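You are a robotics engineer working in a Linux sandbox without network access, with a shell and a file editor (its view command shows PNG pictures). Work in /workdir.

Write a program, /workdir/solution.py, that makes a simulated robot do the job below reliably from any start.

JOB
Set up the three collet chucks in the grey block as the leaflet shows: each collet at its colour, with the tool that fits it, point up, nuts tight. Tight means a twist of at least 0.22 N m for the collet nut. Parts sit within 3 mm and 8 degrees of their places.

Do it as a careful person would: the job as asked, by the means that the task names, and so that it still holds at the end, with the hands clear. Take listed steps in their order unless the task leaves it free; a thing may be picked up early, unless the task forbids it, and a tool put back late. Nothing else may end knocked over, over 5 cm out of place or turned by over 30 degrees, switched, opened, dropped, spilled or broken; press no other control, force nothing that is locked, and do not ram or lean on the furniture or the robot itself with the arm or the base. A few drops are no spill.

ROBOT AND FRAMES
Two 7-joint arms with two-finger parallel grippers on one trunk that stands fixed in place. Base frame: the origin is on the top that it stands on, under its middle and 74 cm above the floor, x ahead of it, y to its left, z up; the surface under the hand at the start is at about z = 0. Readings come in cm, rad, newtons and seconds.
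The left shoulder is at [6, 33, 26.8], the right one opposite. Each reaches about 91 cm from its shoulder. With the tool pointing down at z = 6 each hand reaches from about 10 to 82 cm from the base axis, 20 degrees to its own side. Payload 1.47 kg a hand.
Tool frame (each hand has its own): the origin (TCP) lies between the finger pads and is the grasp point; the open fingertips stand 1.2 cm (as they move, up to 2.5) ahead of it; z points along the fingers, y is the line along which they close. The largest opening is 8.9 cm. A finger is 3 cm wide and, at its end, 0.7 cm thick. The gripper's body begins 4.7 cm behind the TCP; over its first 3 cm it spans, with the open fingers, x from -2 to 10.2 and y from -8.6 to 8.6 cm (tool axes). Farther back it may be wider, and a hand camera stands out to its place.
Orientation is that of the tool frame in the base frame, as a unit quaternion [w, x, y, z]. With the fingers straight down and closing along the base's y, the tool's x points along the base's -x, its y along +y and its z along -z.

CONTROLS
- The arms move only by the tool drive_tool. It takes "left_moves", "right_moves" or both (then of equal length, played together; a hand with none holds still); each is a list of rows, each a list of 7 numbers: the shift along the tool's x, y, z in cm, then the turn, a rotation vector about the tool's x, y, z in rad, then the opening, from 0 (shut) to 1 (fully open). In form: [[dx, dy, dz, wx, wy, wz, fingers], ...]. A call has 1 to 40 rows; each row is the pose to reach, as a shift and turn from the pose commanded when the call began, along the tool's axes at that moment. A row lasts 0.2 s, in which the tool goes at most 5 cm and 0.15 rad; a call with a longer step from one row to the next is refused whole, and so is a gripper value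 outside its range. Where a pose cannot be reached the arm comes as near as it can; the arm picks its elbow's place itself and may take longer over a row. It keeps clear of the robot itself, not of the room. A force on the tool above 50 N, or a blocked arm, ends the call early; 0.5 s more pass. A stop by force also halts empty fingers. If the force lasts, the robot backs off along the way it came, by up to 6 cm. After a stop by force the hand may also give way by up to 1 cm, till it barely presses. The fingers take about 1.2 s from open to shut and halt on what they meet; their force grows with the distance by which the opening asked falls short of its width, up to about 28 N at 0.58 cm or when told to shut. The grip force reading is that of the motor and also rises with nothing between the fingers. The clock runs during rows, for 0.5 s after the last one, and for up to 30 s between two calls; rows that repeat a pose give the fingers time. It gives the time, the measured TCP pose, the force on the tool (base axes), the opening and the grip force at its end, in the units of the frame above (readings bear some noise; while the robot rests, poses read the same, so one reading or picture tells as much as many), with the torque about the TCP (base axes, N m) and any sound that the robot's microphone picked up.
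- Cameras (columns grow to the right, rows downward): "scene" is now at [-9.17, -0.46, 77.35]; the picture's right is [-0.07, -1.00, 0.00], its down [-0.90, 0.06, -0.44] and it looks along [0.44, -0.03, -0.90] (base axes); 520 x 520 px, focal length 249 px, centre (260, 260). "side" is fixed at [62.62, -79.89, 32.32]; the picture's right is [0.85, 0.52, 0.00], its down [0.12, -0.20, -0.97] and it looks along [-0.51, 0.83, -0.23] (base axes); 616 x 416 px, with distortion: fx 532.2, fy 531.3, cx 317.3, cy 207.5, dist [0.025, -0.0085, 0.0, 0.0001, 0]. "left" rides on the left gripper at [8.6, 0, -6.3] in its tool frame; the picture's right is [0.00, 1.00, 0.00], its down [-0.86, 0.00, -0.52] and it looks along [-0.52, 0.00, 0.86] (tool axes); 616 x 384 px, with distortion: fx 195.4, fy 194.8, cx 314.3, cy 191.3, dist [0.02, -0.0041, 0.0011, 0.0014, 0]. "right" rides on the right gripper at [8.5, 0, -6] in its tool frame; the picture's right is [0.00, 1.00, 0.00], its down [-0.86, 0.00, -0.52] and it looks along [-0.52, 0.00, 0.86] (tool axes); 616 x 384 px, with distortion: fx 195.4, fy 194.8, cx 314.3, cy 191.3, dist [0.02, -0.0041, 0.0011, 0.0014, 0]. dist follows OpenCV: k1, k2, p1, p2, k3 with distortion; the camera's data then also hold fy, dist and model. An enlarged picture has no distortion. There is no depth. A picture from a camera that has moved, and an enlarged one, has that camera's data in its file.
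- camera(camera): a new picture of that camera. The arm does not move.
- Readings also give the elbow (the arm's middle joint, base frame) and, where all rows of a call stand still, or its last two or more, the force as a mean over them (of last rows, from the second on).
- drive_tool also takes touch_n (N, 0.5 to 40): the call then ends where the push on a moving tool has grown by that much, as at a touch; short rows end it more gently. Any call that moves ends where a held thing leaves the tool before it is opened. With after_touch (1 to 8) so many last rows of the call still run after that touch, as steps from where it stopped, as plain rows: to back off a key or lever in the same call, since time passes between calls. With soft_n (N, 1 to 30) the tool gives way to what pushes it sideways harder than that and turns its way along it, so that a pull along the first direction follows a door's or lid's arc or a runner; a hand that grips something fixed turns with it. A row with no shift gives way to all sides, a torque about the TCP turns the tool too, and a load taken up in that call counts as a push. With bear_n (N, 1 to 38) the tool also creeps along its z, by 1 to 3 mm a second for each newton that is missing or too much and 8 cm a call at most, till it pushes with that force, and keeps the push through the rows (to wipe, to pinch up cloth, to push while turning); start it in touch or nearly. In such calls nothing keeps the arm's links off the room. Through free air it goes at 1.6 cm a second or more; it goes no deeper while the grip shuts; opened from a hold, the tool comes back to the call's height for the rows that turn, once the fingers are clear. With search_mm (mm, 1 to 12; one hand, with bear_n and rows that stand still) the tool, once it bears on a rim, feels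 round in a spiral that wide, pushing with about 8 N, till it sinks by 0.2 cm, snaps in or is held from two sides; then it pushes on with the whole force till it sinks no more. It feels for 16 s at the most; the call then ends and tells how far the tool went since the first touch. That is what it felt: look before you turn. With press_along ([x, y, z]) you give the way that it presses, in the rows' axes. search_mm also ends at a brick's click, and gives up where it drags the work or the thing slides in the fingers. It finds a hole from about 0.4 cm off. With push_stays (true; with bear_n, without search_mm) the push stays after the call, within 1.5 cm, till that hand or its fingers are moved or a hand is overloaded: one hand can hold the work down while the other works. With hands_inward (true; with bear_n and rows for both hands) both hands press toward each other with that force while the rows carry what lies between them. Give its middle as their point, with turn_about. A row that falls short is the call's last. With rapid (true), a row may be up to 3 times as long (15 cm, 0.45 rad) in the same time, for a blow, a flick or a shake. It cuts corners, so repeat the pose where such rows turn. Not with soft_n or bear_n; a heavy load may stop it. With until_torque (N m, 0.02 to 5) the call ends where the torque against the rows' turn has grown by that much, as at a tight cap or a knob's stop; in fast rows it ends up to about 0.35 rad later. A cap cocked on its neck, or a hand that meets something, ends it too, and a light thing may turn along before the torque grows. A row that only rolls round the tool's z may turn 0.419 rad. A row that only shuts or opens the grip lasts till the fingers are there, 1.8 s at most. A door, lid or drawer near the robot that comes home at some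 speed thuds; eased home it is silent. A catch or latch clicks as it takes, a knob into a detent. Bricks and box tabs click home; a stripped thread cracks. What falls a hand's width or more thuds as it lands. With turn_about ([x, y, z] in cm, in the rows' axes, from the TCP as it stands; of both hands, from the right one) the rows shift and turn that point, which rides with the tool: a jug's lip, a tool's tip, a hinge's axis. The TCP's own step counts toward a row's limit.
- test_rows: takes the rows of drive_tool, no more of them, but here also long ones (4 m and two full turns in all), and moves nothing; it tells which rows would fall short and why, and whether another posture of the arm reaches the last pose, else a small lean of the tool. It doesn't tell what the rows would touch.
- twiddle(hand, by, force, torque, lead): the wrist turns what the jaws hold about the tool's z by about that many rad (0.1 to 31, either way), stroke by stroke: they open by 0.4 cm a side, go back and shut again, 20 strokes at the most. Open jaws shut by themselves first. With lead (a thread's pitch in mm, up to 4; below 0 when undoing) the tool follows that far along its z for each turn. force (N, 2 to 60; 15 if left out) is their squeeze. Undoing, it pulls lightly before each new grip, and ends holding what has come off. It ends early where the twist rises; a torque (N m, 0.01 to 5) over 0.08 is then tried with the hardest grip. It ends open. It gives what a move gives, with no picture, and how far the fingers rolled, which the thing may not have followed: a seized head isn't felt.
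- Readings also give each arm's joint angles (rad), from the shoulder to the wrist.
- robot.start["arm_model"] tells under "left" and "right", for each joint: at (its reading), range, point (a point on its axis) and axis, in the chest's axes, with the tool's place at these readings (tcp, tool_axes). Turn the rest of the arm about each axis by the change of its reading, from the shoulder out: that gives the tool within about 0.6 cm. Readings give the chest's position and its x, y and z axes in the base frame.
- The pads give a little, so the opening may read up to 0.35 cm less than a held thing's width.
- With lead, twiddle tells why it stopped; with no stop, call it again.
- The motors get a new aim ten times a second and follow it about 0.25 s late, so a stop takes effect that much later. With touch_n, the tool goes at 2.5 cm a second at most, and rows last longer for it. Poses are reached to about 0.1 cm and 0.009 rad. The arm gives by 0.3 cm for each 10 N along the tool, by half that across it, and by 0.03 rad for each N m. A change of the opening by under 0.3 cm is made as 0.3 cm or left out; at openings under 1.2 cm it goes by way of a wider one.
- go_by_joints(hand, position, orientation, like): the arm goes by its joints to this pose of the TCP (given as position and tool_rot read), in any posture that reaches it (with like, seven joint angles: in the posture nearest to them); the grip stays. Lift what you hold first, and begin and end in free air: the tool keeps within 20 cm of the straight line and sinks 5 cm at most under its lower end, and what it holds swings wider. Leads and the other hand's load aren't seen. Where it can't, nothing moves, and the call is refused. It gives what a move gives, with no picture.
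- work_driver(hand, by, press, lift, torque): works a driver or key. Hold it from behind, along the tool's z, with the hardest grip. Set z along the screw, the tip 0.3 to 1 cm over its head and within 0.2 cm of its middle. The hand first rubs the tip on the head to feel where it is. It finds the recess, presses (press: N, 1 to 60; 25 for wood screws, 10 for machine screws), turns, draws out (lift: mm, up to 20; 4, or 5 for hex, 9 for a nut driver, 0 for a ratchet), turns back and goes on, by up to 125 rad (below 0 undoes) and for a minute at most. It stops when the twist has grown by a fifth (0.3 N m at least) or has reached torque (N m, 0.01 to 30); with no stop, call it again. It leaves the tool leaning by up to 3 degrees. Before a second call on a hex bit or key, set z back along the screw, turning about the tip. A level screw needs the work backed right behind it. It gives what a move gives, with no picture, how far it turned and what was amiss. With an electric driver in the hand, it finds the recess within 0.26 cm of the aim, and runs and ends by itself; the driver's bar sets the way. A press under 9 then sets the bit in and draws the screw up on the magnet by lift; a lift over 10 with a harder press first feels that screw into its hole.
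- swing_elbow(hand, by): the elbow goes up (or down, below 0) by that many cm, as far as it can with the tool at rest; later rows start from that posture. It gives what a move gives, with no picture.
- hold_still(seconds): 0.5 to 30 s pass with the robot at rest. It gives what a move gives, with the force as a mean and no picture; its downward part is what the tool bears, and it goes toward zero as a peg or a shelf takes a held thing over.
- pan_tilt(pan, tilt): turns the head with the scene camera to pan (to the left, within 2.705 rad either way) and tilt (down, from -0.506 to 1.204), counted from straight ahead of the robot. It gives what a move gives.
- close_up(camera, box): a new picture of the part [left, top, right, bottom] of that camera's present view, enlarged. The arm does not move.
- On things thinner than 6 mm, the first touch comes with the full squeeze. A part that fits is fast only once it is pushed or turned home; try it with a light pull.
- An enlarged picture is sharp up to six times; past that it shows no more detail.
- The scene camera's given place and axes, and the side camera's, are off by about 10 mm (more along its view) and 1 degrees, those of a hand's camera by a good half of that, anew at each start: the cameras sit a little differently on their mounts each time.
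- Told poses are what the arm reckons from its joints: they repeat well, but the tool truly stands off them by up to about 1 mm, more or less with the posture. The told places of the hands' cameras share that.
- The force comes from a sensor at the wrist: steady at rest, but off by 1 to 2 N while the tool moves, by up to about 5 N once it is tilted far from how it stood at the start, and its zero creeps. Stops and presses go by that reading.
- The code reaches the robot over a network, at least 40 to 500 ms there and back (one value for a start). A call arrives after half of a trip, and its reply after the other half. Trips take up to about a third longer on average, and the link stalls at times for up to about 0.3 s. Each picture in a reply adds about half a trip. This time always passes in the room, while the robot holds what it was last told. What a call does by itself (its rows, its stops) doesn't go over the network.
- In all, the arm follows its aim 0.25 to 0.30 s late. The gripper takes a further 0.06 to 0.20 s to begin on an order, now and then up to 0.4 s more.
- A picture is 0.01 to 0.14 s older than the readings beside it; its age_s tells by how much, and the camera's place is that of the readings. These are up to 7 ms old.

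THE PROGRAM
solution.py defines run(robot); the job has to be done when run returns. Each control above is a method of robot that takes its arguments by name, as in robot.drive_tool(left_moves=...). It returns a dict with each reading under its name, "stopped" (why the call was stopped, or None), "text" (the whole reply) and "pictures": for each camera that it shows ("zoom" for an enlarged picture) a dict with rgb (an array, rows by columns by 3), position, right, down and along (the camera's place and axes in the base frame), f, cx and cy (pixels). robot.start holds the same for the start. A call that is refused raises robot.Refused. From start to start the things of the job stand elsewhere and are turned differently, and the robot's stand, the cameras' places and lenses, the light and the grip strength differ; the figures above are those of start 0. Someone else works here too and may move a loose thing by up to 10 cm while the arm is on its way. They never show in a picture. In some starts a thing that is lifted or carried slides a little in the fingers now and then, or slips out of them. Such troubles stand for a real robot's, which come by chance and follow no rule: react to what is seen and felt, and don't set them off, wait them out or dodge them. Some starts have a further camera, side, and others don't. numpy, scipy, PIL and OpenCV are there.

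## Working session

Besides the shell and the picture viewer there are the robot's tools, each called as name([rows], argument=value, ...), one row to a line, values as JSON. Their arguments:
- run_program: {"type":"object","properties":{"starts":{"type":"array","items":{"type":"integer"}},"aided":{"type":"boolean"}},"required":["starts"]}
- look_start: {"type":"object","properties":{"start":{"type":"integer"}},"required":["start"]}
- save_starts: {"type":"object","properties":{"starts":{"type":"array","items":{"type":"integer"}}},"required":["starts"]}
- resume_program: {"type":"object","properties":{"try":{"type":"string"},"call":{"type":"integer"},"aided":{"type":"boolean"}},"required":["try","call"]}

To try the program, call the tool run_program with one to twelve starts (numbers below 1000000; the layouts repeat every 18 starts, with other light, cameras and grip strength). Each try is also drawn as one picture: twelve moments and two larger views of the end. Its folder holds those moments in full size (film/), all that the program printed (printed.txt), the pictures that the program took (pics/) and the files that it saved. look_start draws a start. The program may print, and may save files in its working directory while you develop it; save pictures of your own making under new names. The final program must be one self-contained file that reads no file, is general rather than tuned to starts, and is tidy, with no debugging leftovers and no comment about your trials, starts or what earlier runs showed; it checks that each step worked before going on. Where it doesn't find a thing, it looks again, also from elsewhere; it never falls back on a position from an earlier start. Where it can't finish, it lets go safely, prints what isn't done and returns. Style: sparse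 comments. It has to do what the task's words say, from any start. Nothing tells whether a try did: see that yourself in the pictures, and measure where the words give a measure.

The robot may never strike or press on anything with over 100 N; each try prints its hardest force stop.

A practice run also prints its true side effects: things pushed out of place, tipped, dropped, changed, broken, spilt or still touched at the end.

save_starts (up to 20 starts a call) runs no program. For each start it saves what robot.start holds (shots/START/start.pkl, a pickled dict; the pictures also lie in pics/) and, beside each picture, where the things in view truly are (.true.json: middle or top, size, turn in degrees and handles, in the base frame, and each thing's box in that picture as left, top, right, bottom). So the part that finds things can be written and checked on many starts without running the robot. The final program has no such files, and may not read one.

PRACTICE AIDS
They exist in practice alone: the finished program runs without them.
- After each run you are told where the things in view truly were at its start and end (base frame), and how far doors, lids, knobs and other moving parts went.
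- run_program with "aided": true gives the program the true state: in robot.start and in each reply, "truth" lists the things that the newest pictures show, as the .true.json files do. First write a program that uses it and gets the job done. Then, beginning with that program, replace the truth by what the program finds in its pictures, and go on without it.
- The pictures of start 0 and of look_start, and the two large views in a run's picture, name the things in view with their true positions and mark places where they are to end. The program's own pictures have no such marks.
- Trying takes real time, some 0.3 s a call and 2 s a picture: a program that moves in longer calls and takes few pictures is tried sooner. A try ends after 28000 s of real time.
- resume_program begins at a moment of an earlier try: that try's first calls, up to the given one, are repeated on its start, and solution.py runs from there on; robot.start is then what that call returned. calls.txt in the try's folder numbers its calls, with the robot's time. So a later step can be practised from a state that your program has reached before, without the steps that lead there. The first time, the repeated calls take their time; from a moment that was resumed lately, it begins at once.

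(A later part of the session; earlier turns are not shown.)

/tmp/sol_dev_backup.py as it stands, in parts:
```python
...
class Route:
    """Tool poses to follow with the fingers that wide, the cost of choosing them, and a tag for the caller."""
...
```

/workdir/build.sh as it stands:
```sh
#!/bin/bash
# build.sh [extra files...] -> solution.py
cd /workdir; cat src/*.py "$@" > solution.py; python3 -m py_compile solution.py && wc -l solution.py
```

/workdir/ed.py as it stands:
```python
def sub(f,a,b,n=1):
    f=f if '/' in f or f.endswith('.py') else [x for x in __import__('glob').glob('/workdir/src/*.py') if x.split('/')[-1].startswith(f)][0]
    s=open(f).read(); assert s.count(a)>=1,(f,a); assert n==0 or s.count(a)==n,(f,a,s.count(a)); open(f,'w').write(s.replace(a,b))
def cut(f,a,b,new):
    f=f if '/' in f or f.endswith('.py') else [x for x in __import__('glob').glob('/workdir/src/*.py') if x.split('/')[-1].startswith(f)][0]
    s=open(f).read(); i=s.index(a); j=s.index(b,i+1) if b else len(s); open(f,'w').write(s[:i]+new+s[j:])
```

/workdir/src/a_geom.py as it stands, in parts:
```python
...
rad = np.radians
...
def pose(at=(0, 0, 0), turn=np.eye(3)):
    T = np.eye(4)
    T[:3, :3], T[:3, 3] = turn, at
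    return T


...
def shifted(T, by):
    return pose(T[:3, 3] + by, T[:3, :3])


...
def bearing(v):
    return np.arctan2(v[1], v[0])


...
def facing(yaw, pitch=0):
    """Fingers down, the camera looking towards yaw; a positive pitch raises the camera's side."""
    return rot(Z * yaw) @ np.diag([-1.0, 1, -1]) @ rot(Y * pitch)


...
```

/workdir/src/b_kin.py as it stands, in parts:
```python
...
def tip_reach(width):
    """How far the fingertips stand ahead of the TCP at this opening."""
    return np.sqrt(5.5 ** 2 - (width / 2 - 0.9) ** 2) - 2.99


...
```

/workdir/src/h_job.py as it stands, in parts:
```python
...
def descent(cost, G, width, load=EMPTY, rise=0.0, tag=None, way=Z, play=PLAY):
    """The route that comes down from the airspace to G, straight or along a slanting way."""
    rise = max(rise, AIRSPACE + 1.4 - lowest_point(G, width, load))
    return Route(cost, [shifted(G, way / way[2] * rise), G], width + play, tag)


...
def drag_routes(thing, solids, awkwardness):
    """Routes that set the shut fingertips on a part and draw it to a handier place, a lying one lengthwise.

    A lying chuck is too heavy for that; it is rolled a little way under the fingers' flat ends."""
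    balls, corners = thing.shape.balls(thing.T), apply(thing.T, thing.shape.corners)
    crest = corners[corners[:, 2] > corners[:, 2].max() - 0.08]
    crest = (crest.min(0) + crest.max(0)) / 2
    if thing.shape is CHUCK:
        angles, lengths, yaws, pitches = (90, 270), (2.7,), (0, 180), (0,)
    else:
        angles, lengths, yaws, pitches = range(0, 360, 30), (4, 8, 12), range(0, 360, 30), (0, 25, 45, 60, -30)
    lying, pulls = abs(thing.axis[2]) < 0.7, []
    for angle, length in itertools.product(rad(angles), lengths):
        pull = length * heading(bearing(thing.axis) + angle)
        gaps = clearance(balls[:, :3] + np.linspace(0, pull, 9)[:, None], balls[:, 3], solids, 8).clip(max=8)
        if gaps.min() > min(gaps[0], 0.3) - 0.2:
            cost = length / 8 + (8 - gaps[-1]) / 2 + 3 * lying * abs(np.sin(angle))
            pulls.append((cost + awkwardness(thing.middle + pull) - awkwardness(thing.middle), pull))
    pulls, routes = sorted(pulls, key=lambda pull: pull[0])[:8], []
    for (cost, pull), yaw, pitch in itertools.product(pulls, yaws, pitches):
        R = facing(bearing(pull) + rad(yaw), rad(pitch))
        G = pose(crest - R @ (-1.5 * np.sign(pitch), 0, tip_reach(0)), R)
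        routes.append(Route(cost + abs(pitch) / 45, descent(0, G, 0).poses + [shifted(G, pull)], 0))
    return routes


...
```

```bash
cd /workdir && cat src/c_hand.py
```

```text
# ---------------------------------------------------------------- planning an arm's moves

EMPTY = np.zeros((0, 4))
Stance = namedtuple("Stance", "T q width load")  # load: balls that cover what is held, in the tool frame
Plan = namedtuple("Plan", "cost route way q")  # way: the poses up to the route (None: by joints); q: the posture there


class Route:
    """Tool poses to follow with the fingers that wide, the cost of choosing them, and a tag for the caller."""

    def __init__(self, cost, poses, width=OPENING, tag=None):
        self.cost, self.poses, self.width, self.tag = cost, poses, width, tag

    def dearer(self, by):
        return Route(self.cost + by, self.poses, self.width, self.tag)

    def steps(self, n=4):
        out = [self.poses[0]]
        for A, B in zip(self.poses, self.poses[1:]):
            shift, spin = B[:3, 3] - A[:3, 3], rotvec(A[:3, :3].T @ B[:3, :3])
            out += [pose(A[:3, 3] + shift * k / n, A[:3, :3] @ rot(spin * k / n)) for k in range(1, n + 1)]
        return np.array(out)


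def place_balls(T, balls):
    return np.einsum("...ij,kj->...ki", T[..., :3, :3], balls[:, :3]) + T[..., None, :3, 3]


def lowest_point(T, width, load=EMPTY):
    balls = np.vstack([gripper_balls(width), load])
    return (place_balls(T, balls)[..., 2] - balls[:, 3]).min(-1)


def hand_gap(T, solids, width, load=EMPTY):
    """Room to spare round a hand at poses T; the bulky parts ask for more than the fingertips."""
    balls = gripper_balls(width)
    balls[:, 3] += np.where(balls[:, 3] < 0.6, 0, np.where(balls[:, 3] < 1.5, 0.2, 0.5))
    balls = np.vstack([balls, load])
    centres = place_balls(T, balls)
    return np.minimum(clearance(centres, balls[:, 3], solids), (centres[..., 2] - balls[:, 3]).min(-1))


class Planner:
    """Finds ways from a stance to routes. solids are avoided on the way there, near along the route itself."""

    def __init__(self, hand, stance, solids, near):
        self.chain, self.stance, self.solids, self.near = hand.chain, stance, solids, near
        self.robot_parts = POLE + hand.other.body()

    def gap(self, T):
        return hand_gap(T, self.solids, self.stance.width, self.stance.load)

    def self_gap(self, T, width):
        balls = gripper_balls(width)
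        return clearance(place_balls(T, balls), balls[:, 3], self.chain.column + self.robot_parts)

    def arm_gap(self, q, solids):
        """Room to spare round the arm's links."""
        chain = self.chain
        centres, radii = chain.balls(q), chain.radii
        room = clearance(centres[:, 1:], radii[1:], solids + self.robot_parts)
        room = np.minimum(room, (centres[..., 2] - radii).min(1))
        own = clearance(centres[:, 5:], radii[5:], chain.column)
        balls = gripper_balls(OPENING)[-5:]
        hand = np.concatenate([place_balls(chain.tools(q), balls), centres[:, 7:]], 1)
        gaps = norm(hand[:, :, None] - centres[:, None, :3], axis=-1) - radii[:3]
        fold = (gaps - np.concatenate([balls[:, 3], radii[7:]])[:, None]).min((1, 2))
        return np.minimum(np.minimum(room, own), fold + 2) - 1.5

    def follow(self, q, paths):
        """The postures that the arm takes along paths (n, steps, 4, 4), and which paths it keeps to."""
        postures, kept = [], np.ones(len(q), bool)
        least = min(0.06, self.chain.margin(self.stance.q) - 0.02)
        for k in range(paths.shape[1]):
            after, miss = self.chain.solve(q, paths[:, k], 3)
            kept &= (miss < 0.4) & (np.abs(after - q).max(1) < 0.7) & (self.chain.margin(after) > least)
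            q = after
            postures.append(q)
        return np.stack(postures, 1), kept

    def posture_cost(self, Q):
        """Cost of postures (n, steps, 7) along routes; infinite where the arm has no room."""
        gap = self.arm_gap(Q.reshape(-1, 7), self.near).reshape(Q.shape[:2]).min(1)
        elbow = self.chain.balls(Q[:, -1])[:, 3, 2]
        return (np.where(gap > 0, 0.2 * np.maximum(0, 4 - gap), np.inf) + 0.02 * np.maximum(0, 50 - elbow)
                + 4 * np.maximum(0, 0.5 - self.chain.margin(Q).min(1))
                + 2 * np.maximum(0, 0.5 - np.abs(Q[..., 5]).min(1)) + 4 * (Q[:, -1, 5] < 0))

    def arc(self, B, long_way, rise, steep):
        """Round the arm's base to B, higher by rise; a steep arc goes straight up first and straight down last."""
        A, base = self.stance.T, self.chain.base
        a, b = A[:3, 3] - base, B[:3, 3] - base
        spin = wrap(bearing(B[:3, 1]) - bearing(A[:3, 1]))
        spin -= long_way * 2 * np.pi * np.sign(spin)
        tilt = rotvec(A[:3, :3].T @ rot(-spin * Z) @ B[:3, :3])
        t = np.linspace(0, 1, 33)[1:, None]
        s = ramp(t, 1 / 8, 7 / 8) if steep else t
        azimuth = bearing(a) + s * (bearing(b) - bearing(a))
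        radius = np.hypot(*a[:2]) * (1 - s) + np.hypot(*b[:2]) * s
        radius += np.maximum(0, 27 - radius) * np.sin(np.pi * s) * min(1, norm(a - b) / 25)
        level = a[2] + s * (b[2] - a[2])
        level += np.maximum(0, min(a[2], b[2]) + rise - level) * ramp(np.minimum(t, 1 - t), 0, 1 / (8 if steep else 3))
        path = np.tile(np.eye(4), (len(s), 1, 1))
        path[:, :3, :3] = rot(s * spin * Z) @ A[:3, :3] @ rot(s * tilt)
        path[:, :3, 3] = base + np.hstack([radius * np.cos(azimuth), radius * np.sin(azimuth), level])
        return path

    def roomy(self, path):
        """Tells whether the hand has room all along a path; near a tight end, less will do."""
        path = np.concatenate([[self.stance.T], path])
        away = norm(path - path[[0, -1], None], axis=(2, 3))
        return all((gap > np.minimum(least, (gap[[0, -1], None] - 0.15 + 0.1 * away).min(0))).all()
                   for gap, least in ((self.gap(path), 1.2), (self.self_gap(path, self.stance.width), 2.0)))

    def straight_plans(self, routes):
        """Ways to the routes that keep the arm's posture."""
        start, tried = self.stance, []
        for route, long_way in itertools.product(routes, (0, 1)):
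            for rise, steep in (0, 0), (3, 0), (3, 1), (7, 0), (7, 1), (12, 0), (12, 1), (20, 1), (30, 1):
                path = self.arc(route.poses[0], long_way, rise, steep)
                if self.roomy(path):
                    tried.append((route, path, 0.01 * rise))
                    break
        if not tried:
            return []
        paths = np.array([np.concatenate([path, route.steps()]) for route, path, _ in tried])
        Q, kept = self.follow(np.tile(start.q, (len(tried), 1)), paths)
        plans, least = [], min(0, self.arm_gap(start.q[None], self.solids)[0] - 0.3)
        for k in np.flatnonzero(kept):
            route, path, cost = tried[k]
            transit = Q[k, :len(path)]
            if self.arm_gap(transit, self.solids).min() > least:
                cost += self.posture_cost(Q[k, None, len(path):])[0] + 0.1 * np.abs(np.diff(transit, axis=0)).sum()
                plans.append(Plan(route.cost + cost, route, path, transit[-1]))
        return plans

    def joint_plans(self, routes):
        """Postures from which the routes can be followed."""
        start = self.stance.q
        seeds = [np.vstack([start, self.chain.seeds(route.poses[-1])]) for route in routes]
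        which = np.repeat(np.arange(len(routes)), len(seeds[0]))
        paths = np.array([route.steps()[::-1] for route in routes])[which]
        q, miss = self.chain.solve(np.vstack(seeds), paths[:, 0], 30)
        good = np.flatnonzero((miss < 0.1) & (self.chain.margin(q) > 0.06))
        if not len(good):
            return []
        Q, kept = self.follow(q[good], paths[good])
        cost = self.posture_cost(Q[:, ::-1]) + 0.1 * np.abs(Q[:, -1] - start).sum(1) + np.where(kept, 0.3, np.inf)
        plans = []
        for k, route in enumerate(routes):
            mine, taken = np.flatnonzero(which[good] == k), []
            for j in mine[np.argsort(cost[mine])]:
                if len(taken) < 2 and all(norm(Q[j, -1] - other) > 0.6 for other in taken):
                    taken.append(Q[j, -1])
                    plans.append(Plan(route.cost + cost[j], route, None, Q[j, -1]))
        return plans

    def joint_way(self, goal):
        """Postures that lead to the goal posture through free air."""
        def gap(q):
            T, width = self.chain.tools(q), self.stance.width
            return np.min([self.gap(T) - 1.5, self.self_gap(T, width) - 2.2, self.arm_gap(q, self.solids)], 0)

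        def free(a, b):
            way = np.linspace(a, b, 3 + int(np.abs(b - a).max() / 0.07))
            leeway = [min(0, g) - 0.3 + 4 * np.abs(way - end).max(1) for g, end in zip(end_gaps, ends)]
            return (gap(way) > np.minimum(0.5, np.minimum(*leeway))).all()

        start = self.stance.q
        ends = np.array([start, goal])
        end_gaps = gap(ends)
        if free(start, goal):
            return [goal]
        for rise in (6, 14, 24):
            a, b = self.chain.solve(ends, np.array([shifted(T, Z * rise) for T in self.chain.tools(ends)]), 15)[0]
            if free(a, b) and free(start, a) and free(b, goal):
                return [a, b, goal]
        rng = np.random.default_rng(0)
        for spread in (0.3, 0.6, 1.0, 1.4):
            vias = start + rng.uniform(0.2, 0.8, (80, 1)) * (goal - start) + rng.normal(0, spread, (80, 7))
            vias = vias[self.chain.margin(vias) > 0.15]
            vias = vias[gap(vias) > 2] if len(vias) else vias
            for via in sorted(vias, key=lambda v: norm(v - start) + norm(v - goal))[:15]:
                if free(start, via) and free(via, goal):
                    return [via, goal]
        return None

    def screen(self, routes):
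        """The routes on which the hand itself has room, the cheapest first."""
        kept = []
        for width in {route.width for route in routes}:
            alike = [route for route in routes if route.width == width]
            steps = np.array([route.steps(2) for route in alike])
            room, own = hand_gap(steps, self.near, width).min(1), self.self_gap(steps, width).min(1)
            kept += [route.dearer(1.5 * max(0, 0.8 - r) + 1.5 * max(0, 3.2 - o))
                     for route, r, o in zip(alike, room, own) if r > 0.08 and o > 1.6]
        return sorted(kept, key=lambda route: route.cost)

    def plans(self, routes, sequel=None, batch=16, effort=200):
        """Plans for the routes, the cheapest first. sequel(plan) is the cost of what has to follow a plan."""
        routes, fresh, rated = self.screen(routes)[:10 * batch], [], []
        for spent in range(effort):
            fresh.sort(key=lambda plan: plan.cost)
            rated.sort(key=lambda plan: plan.cost)
            hopes = [routes[0].cost + 1.5 if routes else np.inf, fresh[0].cost if fresh else np.inf,
                     rated[0].cost - 0.3 - 0.1 * spent if rated else np.inf]
            if min(hopes) == np.inf:
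                return
            if hopes[2] == min(hopes):
                yield rated.pop(0)
            elif hopes[1] == min(hopes):
                plan = fresh.pop(0)
                rated.append(plan._replace(cost=plan.cost + (sequel(plan) if sequel else 0)))
            else:
                first, routes = routes[:batch], routes[batch:]
                if len(self.stance.load):
                    fresh += self.straight_plans(first)
                else:
                    fresh += self.straight_plans(first[:6]) + self.joint_plans(first)


def paced(start, path, step=3.5, turn=0.13):
    """Rows of an even pace along a path, starting gently and ending at rest."""
    fine = [T for A, B in zip([start] + list(path), path) for T in between(A, B, step / 4, turn / 4)]
    rows, last = [], start
    for T, following in zip(fine, fine[1:]):
        off = inverse(last) @ following
        ease = min(1.0, 0.4 + 0.3 * len(rows))
        if norm(off[:3, 3]) > ease * step or norm(rotvec(off[:3, :3])) > ease * turn:
            rows.append(T)
            last = T
    return rows + [path[-1]] * 3


# ---------------------------------------------------------------- moving a hand

class Lost(Trouble):
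    """A part has left the fingers."""

    def __init__(self, thing):
        super().__init__(f"the {thing.shape.name} slipped out of the fingers")
        self.thing = thing


class Hand:
    """One arm. aim is its commanded pose; held is the thing in its fingers, at pose grip in the tool frame."""

    def __init__(self, robot, name, readings):
        start = robot.start
        self.robot, self.name, self.readings = robot, name, readings
        self.chain = Chain(start["arm_model"][name], pose(start["chest position"], np.transpose(start["chest axes"])))
        self.other, self.held, self.grip, self.grasp = None, None, None, 0.0
        self.aim, self.opening = self.T, min(1.0, self.width / OPENING)
        self.camera = Camera(self)

    @property
    def T(self):
        w, x, y, z = self.readings[self.name + "_tool_rot"]
        return pose(self.readings[self.name + "_position"], Rotation.from_quat([x, y, z, w]).as_matrix())

    q = property(lambda self: np.array(self.readings[self.name + "_joint angles"], float))
    width = property(lambda self: self.readings[self.name + "_width"])
    load = property(lambda self: self.held.shape.balls(self.grip) if self.held else EMPTY)
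    downward = property(lambda self: (-self.aim[2, :3]).tolist())
    stance = property(lambda self: Stance(self.aim, self.q, self.width, self.load))

    def call(self, control, /, **arguments):
        reply = getattr(self.robot, control)(**arguments)
        self.readings.update(reply)
        if self.held:
            self.held.T = self.T @ self.grip
            if "left the tool" in (reply["stopped"] or ""):
                self.aim = self.T
                self.readings.update(self.robot.drive_tool(**{self.name + "_moves": self.rows([self.aim] * 4)}))
            if self.width < 0.5 * self.grasp:
                self.aim = self.T
                raise Lost(self.disown())
        return reply

    def hold(self, thing, grip):
        self.held, self.grip, self.grasp = thing, grip, self.width
        thing.T, thing.holder = self.T @ grip, self

    def disown(self):
        thing, self.held = self.held, None
        thing.holder = None
        return thing

    def rows(self, poses):
        """The poses as rows, whose turns run on past a half turn without a jump."""
        rows, last = [], np.zeros(3)
        for D in inverse(self.aim) @ np.array(poses):
            turn = rotvec(D[:3, :3])
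            last = min((turn, turn - 2 * np.pi * unit(turn)), key=lambda option: norm(option - last))
            rows.append([*map(float, D[:3, 3]), *map(float, last), float(self.opening)])
        return rows

    def drive(self, poses, **options):
        """Plays the poses as rows. Tells whether the hand got to the last one."""
        while poses:
            count = next((k for k, T in enumerate(poses[:40])
                          if k and norm(rotvec(self.aim[:3, :3].T @ T[:3, :3])) > 2.4), 40)
            part, poses = poses[:count], poses[count:]
            reply = self.call("drive_tool", **{self.name + "_moves": self.rows(part)}, **options)
            off = inverse(part[-1]) @ self.T
            arrived = not reply["stopped"] and norm(off[:3, 3]) < 0.6 and norm(rotvec(off[:3, :3])) < 0.05
            exact = arrived and norm(off[:3, 3]) < 0.15 and "bear_n" not in options
            self.aim = part[-1] @ pose(0.2 * off[:3, 3], rot(0.2 * rotvec(off[:3, :3]))) if exact else self.T
            if reply["stopped"] and not options and "left the tool" not in reply["stopped"]:
                raise Trouble(f"the {self.name} hand was stopped on its way")
            if not arrived:
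                return False
        return True

    def feel(self, *goals, step=0.45, touch=4.0):
        """Goes from goal to goal until the hand touches something. Tells whether it got all the way."""
        poses = [T for A, B in zip((self.aim,) + goals, goals) for T in between(A, B, step, 0.05)]
        return self.drive(poses + [goals[-1]] * 2, touch_n=touch)

    def set_gap(self, width):
        self.opening = float(np.clip(width / OPENING, 0, 1))
        self.drive([self.aim] * 3)

    def rest(self, seconds=0.5):
        self.call("hold_still", seconds=seconds)

    def test(self, poses):
        keep = np.unique(np.linspace(0, len(poses) - 1, min(len(poses), 20)).round().astype(int))
        return self.robot.test_rows(**{self.name + "_moves": self.rows([poses[k] for k in keep])})["text"]

    def in_reach(self, poses):
        return not poses or "every row is in reach" in self.test(poses)

    def arm(self, links=8):
        centres = self.chain.balls(self.q[None])[0]
        return self.chain.column + [Solid.ball(c, r + 1) for c, r in zip(centres[:links], self.chain.radii)]

    def body(self):
        """This arm and hand as solids for the other one to keep clear of."""
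        balls = gripper_balls(self.width)
        balls = np.vstack([balls[balls[:, 3] > 1.1], [0, 0, 0, max(3.0, self.width / 2 + 1.5)]])
        return self.arm(None) + [Solid.ball(apply(self.T, ball[:3]), ball[3] + 1) for ball in balls]

    def go_by_joints(self, way, goal):
        postures = [q for a, b in zip([self.q] + way, way)
                    for q in np.linspace(a, b, 2 + int(np.abs(b - a)[:6].max() / 1.1))[1:]]
        for q, target in zip(postures, list(self.chain.tools(np.array(postures)))[:-1] + [goal]):
            x, y, z, w = Rotation.from_matrix(target[:3, :3]).as_quat()
            try:
                reply = self.call("go_by_joints", hand=self.name, position=target[:3, 3].tolist(),
                                  orientation=[float(v) for v in (w, x, y, z)], like=q.tolist())
            except self.robot.Refused:
                return False
            if reply["stopped"] or norm(self.T[:3, 3] - target[:3, 3]) > 0.5:
                self.aim = self.T
                raise Trouble(f"the {self.name} arm was stopped on its way")
            self.aim = target
        self.rest()
        return True

    def carry_out(self, plan, planner):
        """Tells whether the hand has come to the start of the plan's route and can follow it."""
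        first, *rest = plan.route.poses
        if plan.way is not None:
            return self.in_reach([*plan.way, *rest]) and self.drive(paced(self.aim, plan.way))
        tight = rest and planner.self_gap(rest[-1], plan.route.width) < 2.15
        if tight and "no clear posture" in self.test(rest[-1:]):
            return False
        way = planner.joint_way(plan.q)
        return bool(way) and self.go_by_joints(way, first) and self.in_reach(rest)

    def go(self, routes, solids, near=None, sequel=None):
        """Moves to the first pose of the best route that can be followed. Gives that route, or None."""
        for _ in range(7):
            origin, failed = self.stance, []
            planner = Planner(self, origin, solids, near or solids)
            for plan in itertools.islice(planner.plans(routes, sequel), 40):
                if self.carry_out(plan, planner):
                    return plan.route
                failed += [plan.route.poses[-1]] * (plan.way is None)
                if np.abs(self.q - origin.q).max() > 0.02:
                    break
            else:
                break
            routes = [route for route in routes if all(norm(route.poses[-1] - T) > 0.01 for T in failed)]
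        return None
```

```bash
cd /workdir && export OMP_NUM_THREADS=1 OPENBLAS_NUM_THREADS=1 && python3 - <<'E'
from ed import *
sub('h','''        angles, lengths, yaws, pitches = (90, 270), (2.7,), (0, 180), (0,)
    else:
        angles, lengths, yaws, pitches = range(0, 360, 30), (4, 8, 12), range(0, 360, 30), (0, 25, 45, 60, -30)
''','''        angles, lengths, yaws, contacts = (90, 270), (2.7,), (0, 180), [(0, 0)]
    else:
        angles, lengths, yaws = range(0, 360, 30), (4, 8, 12), range(0, 360, 30)
        contacts = (0, 0), (0, -1.35), (25, -1.5), (45, -1.5), (60, -1.5), (-30, 1.5)  # pitch, x of the touching point
''')
sub('h','''    for (cost, pull), yaw, pitch in itertools.product(pulls, yaws, pitches):
        R = facing(bearing(pull) + rad(yaw), rad(pitch))
        G = pose(crest - R @ (-1.5 * np.sign(pitch), 0, tip_reach(0)), R)
        routes.append(Route(cost + abs(pitch) / 45, descent(0, G, 0).poses + [shifted(G, pull)], 0))
''','''    for (cost, pull), yaw, (pitch, x) in itertools.product(pulls, yaws, contacts):
        R = facing(bearing(pull) + rad(yaw), rad(pitch))
        G = pose(crest - R @ (x, 0, tip_reach(0)), R)
        routes.append(Route(cost + abs(pitch) / 45 + abs(x) / 5, descent(0, G, 0).poses + [shifted(G, pull)], 0))
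''')
E
./build.sh; cat src/a_geom.py; sed -n 1,98p src/b_kin.py; time python3 t11.py 2 "[1,2,16,21,36,37]"
```

```text
2232 solution.py
"""Sets up the three collet chucks in the grey block: chucks, collets, tools, nuts (cm, rad, N)."""
import itertools
from collections import deque, namedtuple

import cv2
import numpy as np
from scipy.ndimage import gaussian_filter1d
from scipy.spatial.transform import Rotation


class Trouble(Exception):
    """A step did not work out."""


# ---------------------------------------------------------------- poses and solids

X, Y, Z = np.eye(3)
rad = np.radians
norm = np.linalg.norm


def unit(v):
    return v / np.maximum(norm(v, axis=-1, keepdims=True), 1e-9)


def wrap(angle, period=2 * np.pi):
    return (angle + period / 2) % period - period / 2


def rot(vector):
    return Rotation.from_rotvec(vector).as_matrix()


def rotvec(matrix):
    return Rotation.from_matrix(matrix).as_rotvec()


def pose(at=(0, 0, 0), turn=np.eye(3)):
    T = np.eye(4)
    T[:3, :3], T[:3, 3] = turn, at
    return T


def inverse(T):
    return pose(-T[:3, 3] @ T[:3, :3], T[:3, :3].T)


def apply(T, points):
    return np.asarray(points, float) @ T[:3, :3].T + T[:3, 3]


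def shifted(T, by):
    return pose(T[:3, 3] + by, T[:3, :3])


def turned(T, vector, about):
    R = rot(vector)
    return pose(about + R @ (T[:3, 3] - about), R @ T[:3, :3])


def swing(a, b):
    """The shortest rotation vector that takes direction a to direction b."""
    normal = np.cross(a, b)
    return (unit(normal) if norm(normal) > 1e-6 else unit(np.cross(a, X + 2 * Y))) * np.arctan2(norm(normal), a @ b)


def angle_between(a, b):
    return np.arccos(np.clip(unit(a) @ unit(b), -1, 1))


def bearing(v):
    return np.arctan2(v[1], v[0])


def heading(angle):
    return np.array([np.cos(angle), np.sin(angle), 0])


def facing(yaw, pitch=0):
    """Fingers down, the camera looking towards yaw; a positive pitch raises the camera's side."""
    return rot(Z * yaw) @ np.diag([-1.0, 1, -1]) @ rot(Y * pitch)


def between(A, B, step, turn):
    """Poses along the straight way from A (left out) to B."""
    shift, spin = B[:3, 3] - A[:3, 3], rotvec(A[:3, :3].T @ B[:3, :3])
    n = max(1, int(np.ceil(max(norm(shift) / step, norm(spin) / turn))))
    return [pose(A[:3, 3] + shift * k / n, A[:3, :3] @ rot(spin * k / n)) for k in range(1, n + 1)]


SPHERE = np.array([np.sqrt(1 - z * z) * heading(2.4 * k) + z * Z for k, z in enumerate(np.linspace(-0.99, 0.99, 80))])


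def around(point, radius):
    return point + radius * SPHERE


class Solid:
    """A box (three half sizes) or a cylinder (radius, half length) to keep clear of."""

    def __init__(self, T, half, slack=0.0):
        self.T, self.back, self.half, self.slack = T, inverse(T), np.array(half, float), slack

    @classmethod
    def rod(cls, a, b, radius, slack=0.0):
        a, b = np.array(a, float), np.array(b, float)
        return cls(pose((a + b) / 2, rot(swing(Z, unit(b - a)))), (radius, norm(b - a) / 2), slack)

    @classmethod
    def ball(cls, centre, radius):
        return cls(pose(centre), (0, 0, 0), radius)

    def corners(self):
        core = np.sign(SPHERE) * self.half if len(self.half) == 3 else np.column_stack(
            [unit(SPHERE[:, :2]) * self.half[0], np.clip(1.6 * SPHERE[:, 2], -1, 1) * self.half[1]])
        return apply(self.T, core + self.slack * SPHERE)

    def distance(self, points):
        p = np.abs(apply(self.back, points))
        if len(self.half) == 2:
            p = np.stack([np.hypot(p[..., 0], p[..., 1]), p[..., 2]], -1)
        p -= self.half
        return norm(np.maximum(p, 0), axis=-1) + np.minimum(p.max(-1), 0) - self.slack


def clearance(centres, radii, solids, sight=5):
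    """The smallest gap between balls (..., n, 3) and the solids, for each leading index; exact up to sight."""
    gap = np.full(centres.shape[:-2], 20.0)
    flat = centres.reshape(-1, 3)
    sizes = np.broadcast_to(radii, centres.shape[:-1]).ravel()
    for solid in solids:
        near = np.flatnonzero(norm(flat - solid.T[:3, 3], axis=1) - sizes < norm(solid.half) + solid.slack + sight)
        if len(near):
            gaps = np.full(len(flat), 20.0)
            gaps[near] = solid.distance(flat[near]) - sizes[near]
            gap = np.minimum(gap, gaps.reshape(centres.shape[:-1]).min(-1))
    return gap


# ---------------------------------------------------------------- the robot's shape

OPENING = 8.88
POLE = [Solid.rod((0, 0, 0), (0, 0, 8), 5.2), Solid(pose((-1.6, 0, 9.3)), (9.7, 2.9, 1.8)),
        Solid.rod((0.2, 0, 10), (-19.5, 0, 75), 2.0), Solid.ball((-14, 0, 78), 9)]


def tip_reach(width):
    """How far the fingertips stand ahead of the TCP at this opening."""
    return np.sqrt(5.5 ** 2 - (width / 2 - 0.9) ** 2) - 2.99


def gripper_balls(width):
    """Rows of x, y, z, radius in the tool frame that fill the fingers, the body and the camera."""
    tip, pad = tip_reach(width), width / 2
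    lever = np.arccos((pad - 0.9) / 5.5) - 0.55
    knuckle = np.array([3.5 + 4.4 * np.cos(lever), -9.1 + 4.4 * np.sin(lever)])
    hinge = np.array([pad + 2.6, tip - 6.1])
    side = [(x, pad + 0.35, tip - z, 0.35) for x in (-1.15, -0.4, 0.4, 1.15) for z in (0.35, 1.0)]
    side += [(x, pad + 0.55, tip - z, 0.55) for x in (-0.95, 0, 0.95) for z in (1.9, 2.8, 3.6)]
    side += [(0, pad + 1.2, tip - 4.6, 1.1), (0, *hinge, 1.2), (0, *knuckle, 1.1), (0, *(knuckle + hinge) / 2, 1.1),
             (0, *(knuckle + (3.5, -9.1)) / 2, 1.2), (0, 3, -6.7, 2.1), (0, 2.2, -9.5, 3.0), (0, 0.8, -13, 4.0)]
    middle = [(0, 0, -6.7, 2.1), (-3.8, 0, -10.5, 1.8), (9.0, 0, -7.0, 2.3), (6.3, 0, -9.5, 1.4), (0, 0, -17, 4.4)]
    return np.array(side + [(x, -y, z, r) for x, y, z, r in side] + middle)


class Chain:
    """Kinematics of one arm; every method takes many postures (rows of joint angles) at once."""

    def __init__(self, model, chest):
        self.zero = np.array(model["at"])
        self.low, self.high = np.array(model["range"]).T
        self.points, self.axes = apply(chest, model["point"]), np.array(model["axis"]) @ chest[:3, :3].T
        self.axes = unit(self.axes)
        self.tool = chest @ pose(model["tcp"], Rotation.from_matrix(np.transpose(model["tool_axes"])).as_matrix())
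        self.cross = np.array([np.cross(np.eye(3), a) for a in self.axes])
        shoulder, upper, elbow, wrist = self.points[[1, 2, 3, 5]]
        bend = wrist + self.axes[4] * ((elbow - wrist) @ self.axes[4])
        neck = self.tool[:3, 3] - 24.7 * self.tool[:3, 2]
        balls = [(1, shoulder, 10.0), (2, upper, 6.0), (2, (shoulder + upper) / 2, 5.5), (3, elbow, 7.0)]
        balls += [(4, bend + (wrist - bend) * k, 5.0) for k in (0.15, 0.35, 0.55, 0.75)]
        balls += [(4, wrist, 5.5), (5, neck, 5.5), (5, (neck + wrist) / 2, 5.5), (5, neck + 4 * self.tool[:3, 2], 4.8)]
        self.link, self.centres, self.radii = (np.array(c) for c in zip(*balls))
        self.base = shoulder * (1, 1, 0)
        self.column = [Solid.rod(self.base, self.base + top * Z, radius)
                       for top, radius in ((1, 6.35), (4, 5.9), (9, 5.3), (31, 4.7))]
        self.column.append(Solid(pose(self.base + (-7.5, 0, 3)), (3.5, 2.5, 3)))

    def links(self, q):
        R, t = np.broadcast_to(np.eye(3), (len(q), 3, 3)), np.zeros((len(q), 3))
        sin, cos = np.sin(q - self.zero)[..., None, None], np.cos(q - self.zero)[..., None, None]
        turns, shifts = [], []
        for j, (K, point) in enumerate(zip(self.cross, self.points)):
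            joint = np.eye(3) + sin[:, j] * K + (1 - cos[:, j]) * (K @ K)
            t = t + R @ point
            R = R @ joint
            t = t - R @ point
            turns.append(R)
            shifts.append(t)
        return np.stack(turns, 1), np.stack(shifts, 1)

    def tools(self, q, links=None):
        R, t = links or self.links(q)
        T = np.tile(np.eye(4), (len(q), 1, 1))
        T[:, :3, :3], T[:, :3, 3] = R[:, 6] @ self.tool[:3, :3], R[:, 6] @ self.tool[:3, 3] + t[:, 6]
        return T

    def balls(self, q):
        R, t = self.links(q)
        return np.einsum("bkij,kj->bki", R[:, self.link], self.centres) + t[:, self.link]

    def solve(self, q, goals, rounds):
        """Least-motion inverse kinematics. Gives the postures and what they miss the goals by."""
        for k in range(rounds + 1):
            R, t = self.links(q)
            T = self.tools(q, (R, t))
            miss = np.hstack([(goals[..., :3, 3] - T[:, :3, 3]) / 20,
                              rotvec(goals[..., :3, :3] @ T[:, :3, :3].transpose(0, 2, 1))])
            if k == rounds:
                return q, 20 * norm(miss, axis=1)
            axes = np.einsum("bkij,kj->bki", R, self.axes)
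            levers = T[:, None, :3, 3] - np.einsum("bkij,kj->bki", R, self.points) - t
            J = np.concatenate([np.cross(axes, levers) / 20, axes], 2)
            step = (J @ np.linalg.solve(J.transpose(0, 2, 1) @ J + 0.002 * np.eye(6), miss[..., None]))[..., 0]
            q = np.clip(q + step / np.maximum(1, np.abs(step).max(1, keepdims=True) / 0.5), self.low, self.high)

    def margin(self, q):
        return np.minimum(q - self.low, self.high - q).min(-1)

    def seeds(self, goal):
        """Starting postures: elbow up and swung to either side, wrist both ways."""
        azimuth = bearing(goal[:3, 3] - 20 * goal[:3, 2] - self.base) * np.sign(self.axes[0, 2])
        same_way = np.sign(self.axes[0, 2] * self.axes[2, 2])
        return np.clip([(azimuth + elbow, -0.2, -elbow * same_way, 2.2, flip, bend, spin)
                        for elbow in (0, -0.8, 0.8) for flip, bend in ((0, 1.2), (2.2, -0.8), (-2.2, -0.8))
                        for spin in (-2, 0, 2)], self.low, self.high)
FAIL seed 36 layout 6 gold drill at [ 26.3 -26.2] yaw 91 near grey block 0.0 drags 1 16s
ok 5 of 6 with drags 5
real	0m26.543s
user	0m39.450s
sys	0m2.100s
```

```bash
cd /workdir && export OMP_NUM_THREADS=1 OPENBLAS_NUM_THREADS=1 && python3 t11.py 2 "[36]" v; python3 t11.py 1 "[2,3,10,11,13,18,26]"; python3 t11.py 0 "[13,26,27]"; python3 t11.py 3 "[6,10]"
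```

```text
FAIL seed 36 layout 6 gold drill at [ 26.3 -26.2] yaw 91 near grey block 0.0 drags 1 17s
    == pick red gold drill
    !! go drag right FAILED 576 0.7s
    !! go drag left FAILED 576 0.7s
    DRAG False gold drill [ 26.29 -26.19   0.4 ] [ 26.29 -26.19   0.4 ]
    go drag right [ 29.7 -36.3   4.9] yaw 30 pitch 25 cost 4.0 J6 1.3 1.4s
    go look right [ 35.9 -32.9  13.7] yaw 30 pitch 15 cost 0.2 J6 1.1 0.3s
    DRAG True nut [ 28.  -32.7   1. ] [ 30.   -36.16   1.  ]
    !! red: the gold drill could not be gripped where it was
    == pick red gold drill
    !! go drag right FAILED 576 0.6s
    !! go drag left FAILED 576 0.6s
    DRAG False gold drill [ 26.29 -26.19   0.4 ] [ 26.29 -26.19   0.4 ]
    !! forget gold drill
    !! red: the gold drill could not be gripped where it was
    == pick red gold drill
    !! go drag right FAILED 576 0.6s
    !! go drag left FAILED 576 0.6s
    DRAG False gold drill [ 26.29 -26.19   0.4 ] [ 26.29 -26.19   0.4 ]
    !! forget gold drill
    !! red: the gold drill could not be gripped where it was
    == pick red gold drill
    !! go drag right FAILED 576 0.6s
    !! go drag left FAILED 576 0.6s
    DRAG False gold drill [ 26.29 -26.19   0.4 ] [ 26.29 -26.19   0.4 ]
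    !! forget gold drill
    !! red: the gold drill could not be gripped where it was
    == pick red gold drill
    !! go drag right FAILED 576 0.6s
    !! go drag left FAILED 576 0.6s
    DRAG False gold drill [ 26.29 -26.19   0.4 ] [ 26.29 -26.19   0.4 ]
    !! forget gold drill
    !! red: the gold drill could not be gripped where it was
    == pick red gold drill
    !! go drag right FAILED 576 0.6s
    !! go drag left FAILED 576 0.6s
    DRAG False gold drill [ 26.29 -26.19   0.4 ] [ 26.29 -26.19   0.4 ]
    !! forget gold drill
    !! red: the gold drill could not be gripped where it was
    == pick red gold drill
    !! go drag right FAILED 576 0.6s
ok 0 of 1 with drags 0
FAIL seed 3 layout 14 red collet at [  9.2 -25. ] yaw 156 near stand 1.2 drags 0 24s
FAIL seed 10 layout 13 yellow collet at [ 6.9 -3.2] yaw 49 near stand 1.2 drags 0 18s
FAIL seed 11 layout 2 red collet at [ 14.2 -33.7] yaw 133 near stand 0.1 drags 0 18s
FAIL seed 13 layout 16 yellow collet at [  9.  -25.3] yaw 105 near stand 0.0 drags 0 18s
FAIL seed 18 layout 16 blue collet at [ 18.4 -20.7] yaw 49 near nut 0.0 drags 7 8s
FAIL seed 26 layout 15 blue collet at [ 10.9 -26.3] yaw 90 near stand 0.0 drags 1 28s
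ok 1 of 7 with drags 1
FAIL seed 13 layout 16 chuck at [25.   8.2] yaw 350 near chuck carrier 0.0 drags 1 6s
FAIL seed 26 layout 15 chuck at [33.   3.3] yaw 89 near grey block 0.0 drags 1 7s
FAIL seed 27 layout 0 chuck at [ 8.1 -0.9] yaw 117 near stand 0.0 drags 0 15s
ok 0 of 3 with drags 0
FAIL seed 6 layout 8 nut at [ 11.5 -38.2] yaw 124 near stand 0.0 drags 0 29s
FAIL seed 10 layout 13 nut at [ 14.1 -35.1] yaw 49 near stand 0.0 drags 0 30s
ok 0 of 2 with drags 0
```

```bash
cd /workdir && export OMP_NUM_THREADS=1 OPENBLAS_NUM_THREADS=1 && sed -n 80,120p fake.py && cat dev.py sab.py res.sh chk.sh
```

```text
Hand.go=go
def make(n,seed=0):
    r=Fake(n); j=Job(r); j.world.things=true_things(n,np.random.default_rng(seed))
    run=f'024_{n}' if n<9 else f'025_{n}'; W=unstate([e for e in entries(run) if 'checkpoint' in e][-1]['state'])[0]['world']
    j.world.things+=[t for t in W.things if t.shape is not BLOCK and j.world.missing(t.shape) and all(norm((t.middle-u.middle)[:2])>2 for u in j.world.every(t.shape))]
    if not j.world.every(BLOCK): j.world.things.append(Thing(BLOCK,pose((*BLOCKS[n],0))))
    for t in j.world.things:
        if t.shape in TOOLS: t.holder=j.world.every(RACK)[0]
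    j.bare[:]=1
    j.search=lambda done,*a:done()
    return r,j
if __name__=='__main__':
    VERBOSE='v' in sys.argv
    for n in np.ravel(eval(sys.argv[1])).tolist():
        LOG.clear(); t=time.time(); r,j=make(n)
        try: j.do()
        except Trouble as e: say('!! STOP',e)
        print('layout',n,f'{time.time()-t:.0f}s calls {r.calls} sim {r.t:.0f}s undone {len(j.undone())}')
        if not VERBOSE:
            out=[f'{p} | {l}' for k,l in enumerate(LOG) if '!!' in l for p in [[x for x in LOG[:k] if '==' in x][-1]]]
            print('\n'.join(list(dict.fromkeys(re.sub(r' [\d.]+s$','',o) for o in out))[:8]))


# ======== development harness
import pickle, time, sys, os, traceback
np.set_printoptions(precision=2,suppress=True,linewidth=170)
SHAPES={s.name:s for s in [BLOCK,LEAFLET,CARRIER,RACK,CHUCK,NUT]+COLLETS+TOOLS}
class Dev: truth=None; calls=0; pics=0; job=None; t0=time.time(); robot=None
def say(*a):
    with open('say.txt','a') as f: _print(f'[{Dev.calls} p{Dev.pics-1} {time.time()-Dev.t0:.0f}s]',*a,file=f)
_print=print
def print(*a): say('!!',*a); _print(*a)
def dump(**e):
    with open('log.pkl','ab') as f: pickle.dump(e,f)
class Counted:
    def __init__(s,r): s.r=r; s.start=r.start; s.Refused=r.Refused
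    def __getattr__(s,n):
        f=getattr(s.r,n)
        def g(**a):
            Dev.calls+=1
            try: r=f(**a)
            except s.Refused as e: say('REFUSED',n,np.round(a.get('position',0),1),e); raise
            if n=='test_rows' and 'every row is in reach' not in r['text']: say('TEST',r['text'][r['text'].find('(row'):][:150].replace('\n',' '))
            if r.get('stopped') and 'as much as was asked' not in r['stopped']: say('STOPPED',n,r['stopped'][:200],r['left_width'],r['right_width'])
            if 'search_mm' in a: say('SEARCH',r['left_position'],r['right_position'],[l for l in r['text'].split('\n') if not l.startswith(('left','right','chest','head','t:'))],r['stopped'])
            if n=='twiddle': say('twiddle',r[a['hand']+'_position'],r[a['hand']+'_joint angles'][6],r['text'].split('head pan')[-1][20:].replace('\n',' '))
            if r.get('truth'): Dev.truth=r['truth']
            snd=[l for l in r.get('text','').split('\n') if 'sound' in l or 'heard' in l]
            if snd: say(snd)
            return r
        return g
def shp(s): return s.name if s.name in SHAPES and SHAPES[s.name] is s else (s.name,s.key,s.pieces)
_take=Camera.take
def take(self,points):
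    v=_take(self,points); h=self.hand; v.n=Dev.pics; Dev.pics+=1
    dump(tag=f'{sys._getframe(1).f_code.co_name} {h.name}',png=cv2.imencode('.png',v.rgb.astype('u1'))[1],f=v.f,centre=v.centre,T=v.T,tool=v.tool,width=v.width,n=v.n,tint=self.tint,
         robot=[(s.T,s.half,s.slack) for s in h.arm()+h.other.body()+POLE],state=state(Dev.job),calls=Dev.calls,truth=Dev.truth)
    return v
Camera.take=take
def wrapf(owner,name,report):
    f=getattr(owner,name) if owner else globals()[name]
    def g(*a,**k):
        r=f(*a,**k); report(r,*a,**k); return r
    setattr(owner,name,g) if owner else globals().__setitem__(name,g)
def fitrep(r,view,shape,starts,frame,*a,**k):
    T,s=r; D=inverse(frame)@T@inverse(starts[0])@frame
    if sys._getframe(2).f_code.co_name!='sight': say(' fit',shape.name,'sup %.2f'%s,'foot',T[:3,3],'d',(T[:3,3]-starts[0][:3,3])@frame[:3,:3],'deg',np.degrees(rotvec(D[:3,:3])).round(1))
    dump(drawn=view.n,things=[(shp(shape),T)])
wrapf(None,'fit_pose',fitrep)
def obsrep(r,w,view,*a,**k):
    say('observe eye',view.T[:3,3].round(),'missing',[s.name for s in w.due if w.missing(s)]); dump(drawn=view.n,things=[(shp(t.shape),t.T) for t in w.things])
wrapf(World,'observe',obsrep)
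def refrep(r,w,thing,view,reach):
    if sys._getframe(2).f_code.co_name!='explain': say(' refine',thing.shape.name,'sup %.2f'%r,thing.T[:3,3],vs(thing.shape,thing.T)); dump(drawn=view.n,things=[(shp(thing.shape),thing.T)])
wrapf(World,'refine',refrep)
wrapf(None,'mount_from_fingers',lambda r,*a:say('mount',r[0][:3,3],'%.2f'%r[1]))
def gorep(r,h,routes,*a,**k):
    c=sys._getframe(2).f_code.co_name
    if c!='park' or not r: say('go',c,h.name,'FAILED' if not r else f'{r.poses[-1][:3,3].round(1)} yaw {np.degrees(bearing(-r.poses[-1][:3,0])):.0f} pitch {np.degrees(np.arcsin(r.poses[-1][2,0])):.0f} cost {r.cost:.1f}')
wrapf(Hand,'go',gorep)
def feelrep(r,h,*a,**k):
    if not r or h.held: say(' feel',r,'tcp',h.T[:3,3],'foot',h.held and h.held.T[:3,3],'F',h.readings[h.name+'_ft_force'],'w',h.width)
wrapf(Hand,'feel',feelrep)
TRUE={'collet chuck':CHUCK,'collet nut':NUT,**{s.name:s for s in COLLETS+TOOLS}}
def vs(shape,T,R=np.eye(3)):
    m=apply(T,shape.middle); c=[t for t in Dev.truth or [] if TRUE.get(t['name']) is shape]
    if not c: return ''
    t=min(c,key=lambda t:norm(t['centre']-m)); return f"true-est {(t['centre']-m)@R} tilt {t['tilt']}/{np.degrees(angle_between(T[:3,2],Z)):.1f}"+(f" yaw {wrap(rad(t['yaw']+90)-bearing(T[:,0]),np.pi)*57.3:.1f}" if shape is CHUCK else '')
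_mg=Job.measure_grip
def mg(j,view):
    h=j.hand; R=h.T[:3,:3]; a=vs(h.held.shape,h.held.T,R); _mg(j,view); say(' GRIP prior',a,'| post',vs(h.held.shape,h.held.T,R))
Job.measure_grip=mg
_fp=fit_pose
def sightrep(r,j,socket,part,view,felt): say(' SIGHT',felt,part.shape.name,'sup %.2f'%r[1],'dz %.2f'%(r[0][2,3]-part.seat),vs(part.shape,r[0]))
wrapf(Job,'sight',sightrep)
import io
def state(job):
    class P(pickle.Pickler):
        def persistent_id(s,o):
            if isinstance(o,Hand): return 'hand',o.name
            if isinstance(o,Shape) and SHAPES.get(o.name) is o: return 'shape',o.name
            if isinstance(o,type) and o.__name__ in('Thing','Shape','World','Socket','Part'): return 'class',o.__name__
        def reducer_override(s,o):
            if type(o) is Part: return Part,tuple(o)
            if type(o) in(Thing,Shape,World,Socket): return object.__new__,(type(o),),o.__dict__
            return NotImplemented
    b=io.BytesIO(); P(b).dump(({k:v for k,v in job.__dict__.items() if k not in('stands','slants')},{h.name:(h.aim,h.opening,(h.held,h.grip,h.grasp),h.camera.mount,h.camera.tint,h.camera.calibrated) for h in job.hands})); return b.getvalue()
def restore(job,data):
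    H={h.name:h for h in job.hands}
    class U(pickle.Unpickler):
        def persistent_load(s,p): return H[p[1]] if p[0]=='hand' else SHAPES[p[1]] if p[0]=='shape' else globals()[p[1]]
    d,hs=U(io.BytesIO(data)).load()
    if d['bare'].shape!=job.bare.shape: d['bare']=np.pad(d['bare'],((2,2),(7,7))); d['world'].last_seen=d['last_seen']
    for s in d['sockets']: s.__dict__.setdefault('vain_searches',0); s.__dict__.setdefault('unclear',False)
    d.setdefault('tried_grips',[]); job.__dict__.update(d)
    for n,h in H.items(): h.aim,h.opening,(h.held,h.grip,h.grasp),h.camera.mount,h.camera.tint,h.camera.calibrated=hs[n]
def checkpoint(name):
    f=getattr(Job,name)
    def g(job,socket,*a,**k):
        say('=====',name,socket.name,socket.filled); dump(checkpoint=Dev.calls,state=state(job)); return f(job,socket,*a,**k)
    setattr(Job,name,g)
checkpoint('fill'); checkpoint('tighten')
_init=Job.__init__
def init(job,robot):
    Dev.job=job; _init(job,robot)
    if RESUME:
        with open(RESUME[0],'rb') as f:
            while (e:=pickle.load(f)).get('checkpoint',e.get('calls'))!=RESUME[1]: pass
        restore(job,e['state']); Dev.calls=RESUME[1]
Job.__init__=init
RESUME=None
SABOTAGE=[]   # (socket name, stage): the part is dropped on the way, once
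_insert=Job.insert
def insert(job,socket):
    key=socket.name,socket.filled
    if key in SABOTAGE:
        SABOTAGE.remove(key); h=job.hand; rng=np.random.default_rng(Dev.calls)
        to=job.seat_pose(socket,0)[:3,3]-h.aim[:3,3]; to[2]=0
        routes=[Route(rng.uniform(),[shifted(turned(h.aim,h.aim[:3,1]*rng.uniform(-.15,.15),h.aim[:3,3]),to*f+rng.normal(0,2,3)*(1,1,0)+Z*rng.uniform(1,6))],h.width) for f in [rng.uniform(.1,.9)]*12]
        h.go(routes,job.airspace()); say('SABOTAGE drop',h.held.shape.name,h.held.middle)
        h.robot.drive_tool(**{h.name+'_moves':[[0]*6+[min(1,h.width/OPENING+.2)]]*3}); h.set_gap(0)
    return _insert(job,socket)
Job.insert=insert
_run=run
def run(robot):
    for n in('left','right'):
        if n not in robot.start['pictures']: robot.start['pictures'][n]=robot.camera(camera=n)['pictures'][n]
    _run(Counted(robot)); say('end')
wrapf(Job,'drag',lambda r,j,t:say('DRAG',r,t.shape.name,[(x['name'],x['centre'],x['tilt']) for x in Dev.truth or [] if TRUE.get(x['name']) is t.shape]))
def resume(run,call,fills=99):
    global RESUME
    RESUME=(f'/workdir/runs/{run}/log.pkl',call); f=Job.fill; n=[0]
    def g(job,socket):
        n[0]+=1
        if n[0]>fills: raise Trouble('dev stop')
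        return f(job,socket)
    Job.fill=g
_run2=run
def run(robot):
    rng=np.random.default_rng(int(robot.start['pictures']['right']['rgb'].sum()))
    SABOTAGE.extend((('red','blue','yellow')[rng.integers(3)],k) for k in range(4))
    _run2(robot)
#!/bin/bash
# res.sh RUN CALL FILLS
echo "resume('$1',$2,$3)" > /tmp/res.py; ./build.sh dev.py /tmp/res.py
#!/bin/bash
# chk.sh RUN : troubles of each start
for d in /workdir/runs/$1_start*; do echo "== $(basename $d) $(tail -1 $d/say.txt | cut -c1-30)"; grep -E "!!|STOPPED|REFUSED|DRAG|SEARCH|sound|TEST" $d/say.txt | grep -v "torque asked\|All three" | cut -c1-${2:-130}; done
```

```bash
cd /workdir && export OMP_NUM_THREADS=1 OPENBLAS_NUM_THREADS=1 && time python3 fake.py 0,1,2,3,4,5,6,7,8,9,10,11,12,13,14,15,16,17 2>&1 | cut -c1-160 | tail -60
```

```text
layout 0 25s calls 150 sim 708s undone 0

layout 1 21s calls 157 sim 737s undone 0

layout 2 28s calls 150 sim 706s undone 0

layout 3 87s calls 161 sim 730s undone 0
== pick yellow yellow collet | !! go approach right FAILED 3
== pick yellow yellow collet | !! go approach left FAILED 3
== pick yellow yellow collet | !! go approach right [ 15.4 -42.8   3.3] yaw -135 pitch 50 cost 7.3 J6 1.5
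layout 4 38s calls 167 sim 749s undone 0

layout 5 16s calls 158 sim 721s undone 0

layout 6 43s calls 156 sim 722s undone 0
== pick red chuck | !! go approach right [16.3 23.4  4.2] yaw -103 pitch -22 cost 4.3 J6 1.6
layout 7 29s calls 162 sim 751s undone 0
== pick red red collet | !! go approach left FAILED 206
== pick red red collet | !! go approach right FAILED 206
== pick red red collet | !! go approach left [  7.6 -22.9   4.2] yaw -105 pitch -30 cost 6.2 J6 0.2
layout 8 21s calls 154 sim 726s undone 0

layout 9 22s calls 154 sim 733s undone 0
== pick yellow chuck | !! go approach right FAILED 261
layout 10 20s calls 152 sim 719s undone 0

layout 11 31s calls 166 sim 751s undone 0
== pick blue chuck | !! go approach right FAILED 39
== pick blue chuck | !! go approach left [15.9 23.8  4.2] yaw -12 pitch -21 cost 4.4 J6 -1.1
layout 12 21s calls 155 sim 729s undone 0

layout 13 21s calls 150 sim 727s undone 0

layout 14 26s calls 161 sim 729s undone 0

layout 15 20s calls 154 sim 721s undone 0

layout 16 27s calls 168 sim 786s undone 0
== pick red chuck | !! go approach right FAILED 6
== pick red chuck | !! go approach left FAILED 6
== pick blue chuck | !! go approach left FAILED 4
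== pick blue chuck | !! go approach right FAILED 4
== pick yellow chuck | !! go approach left FAILED 4
== pick yellow chuck | !! go approach right FAILED 4
== pick yellow chuck | !! go approach right [26.8  5.3  3.8] yaw -69 pitch 0 cost 4.1 J6 0.9
== pick yellow chuck | !! go insert right FAILED 24
layout 17 24s calls 151 sim 729s undone 0

real	8m39.614s
user	8m36.896s
sys	0m0.611s
```

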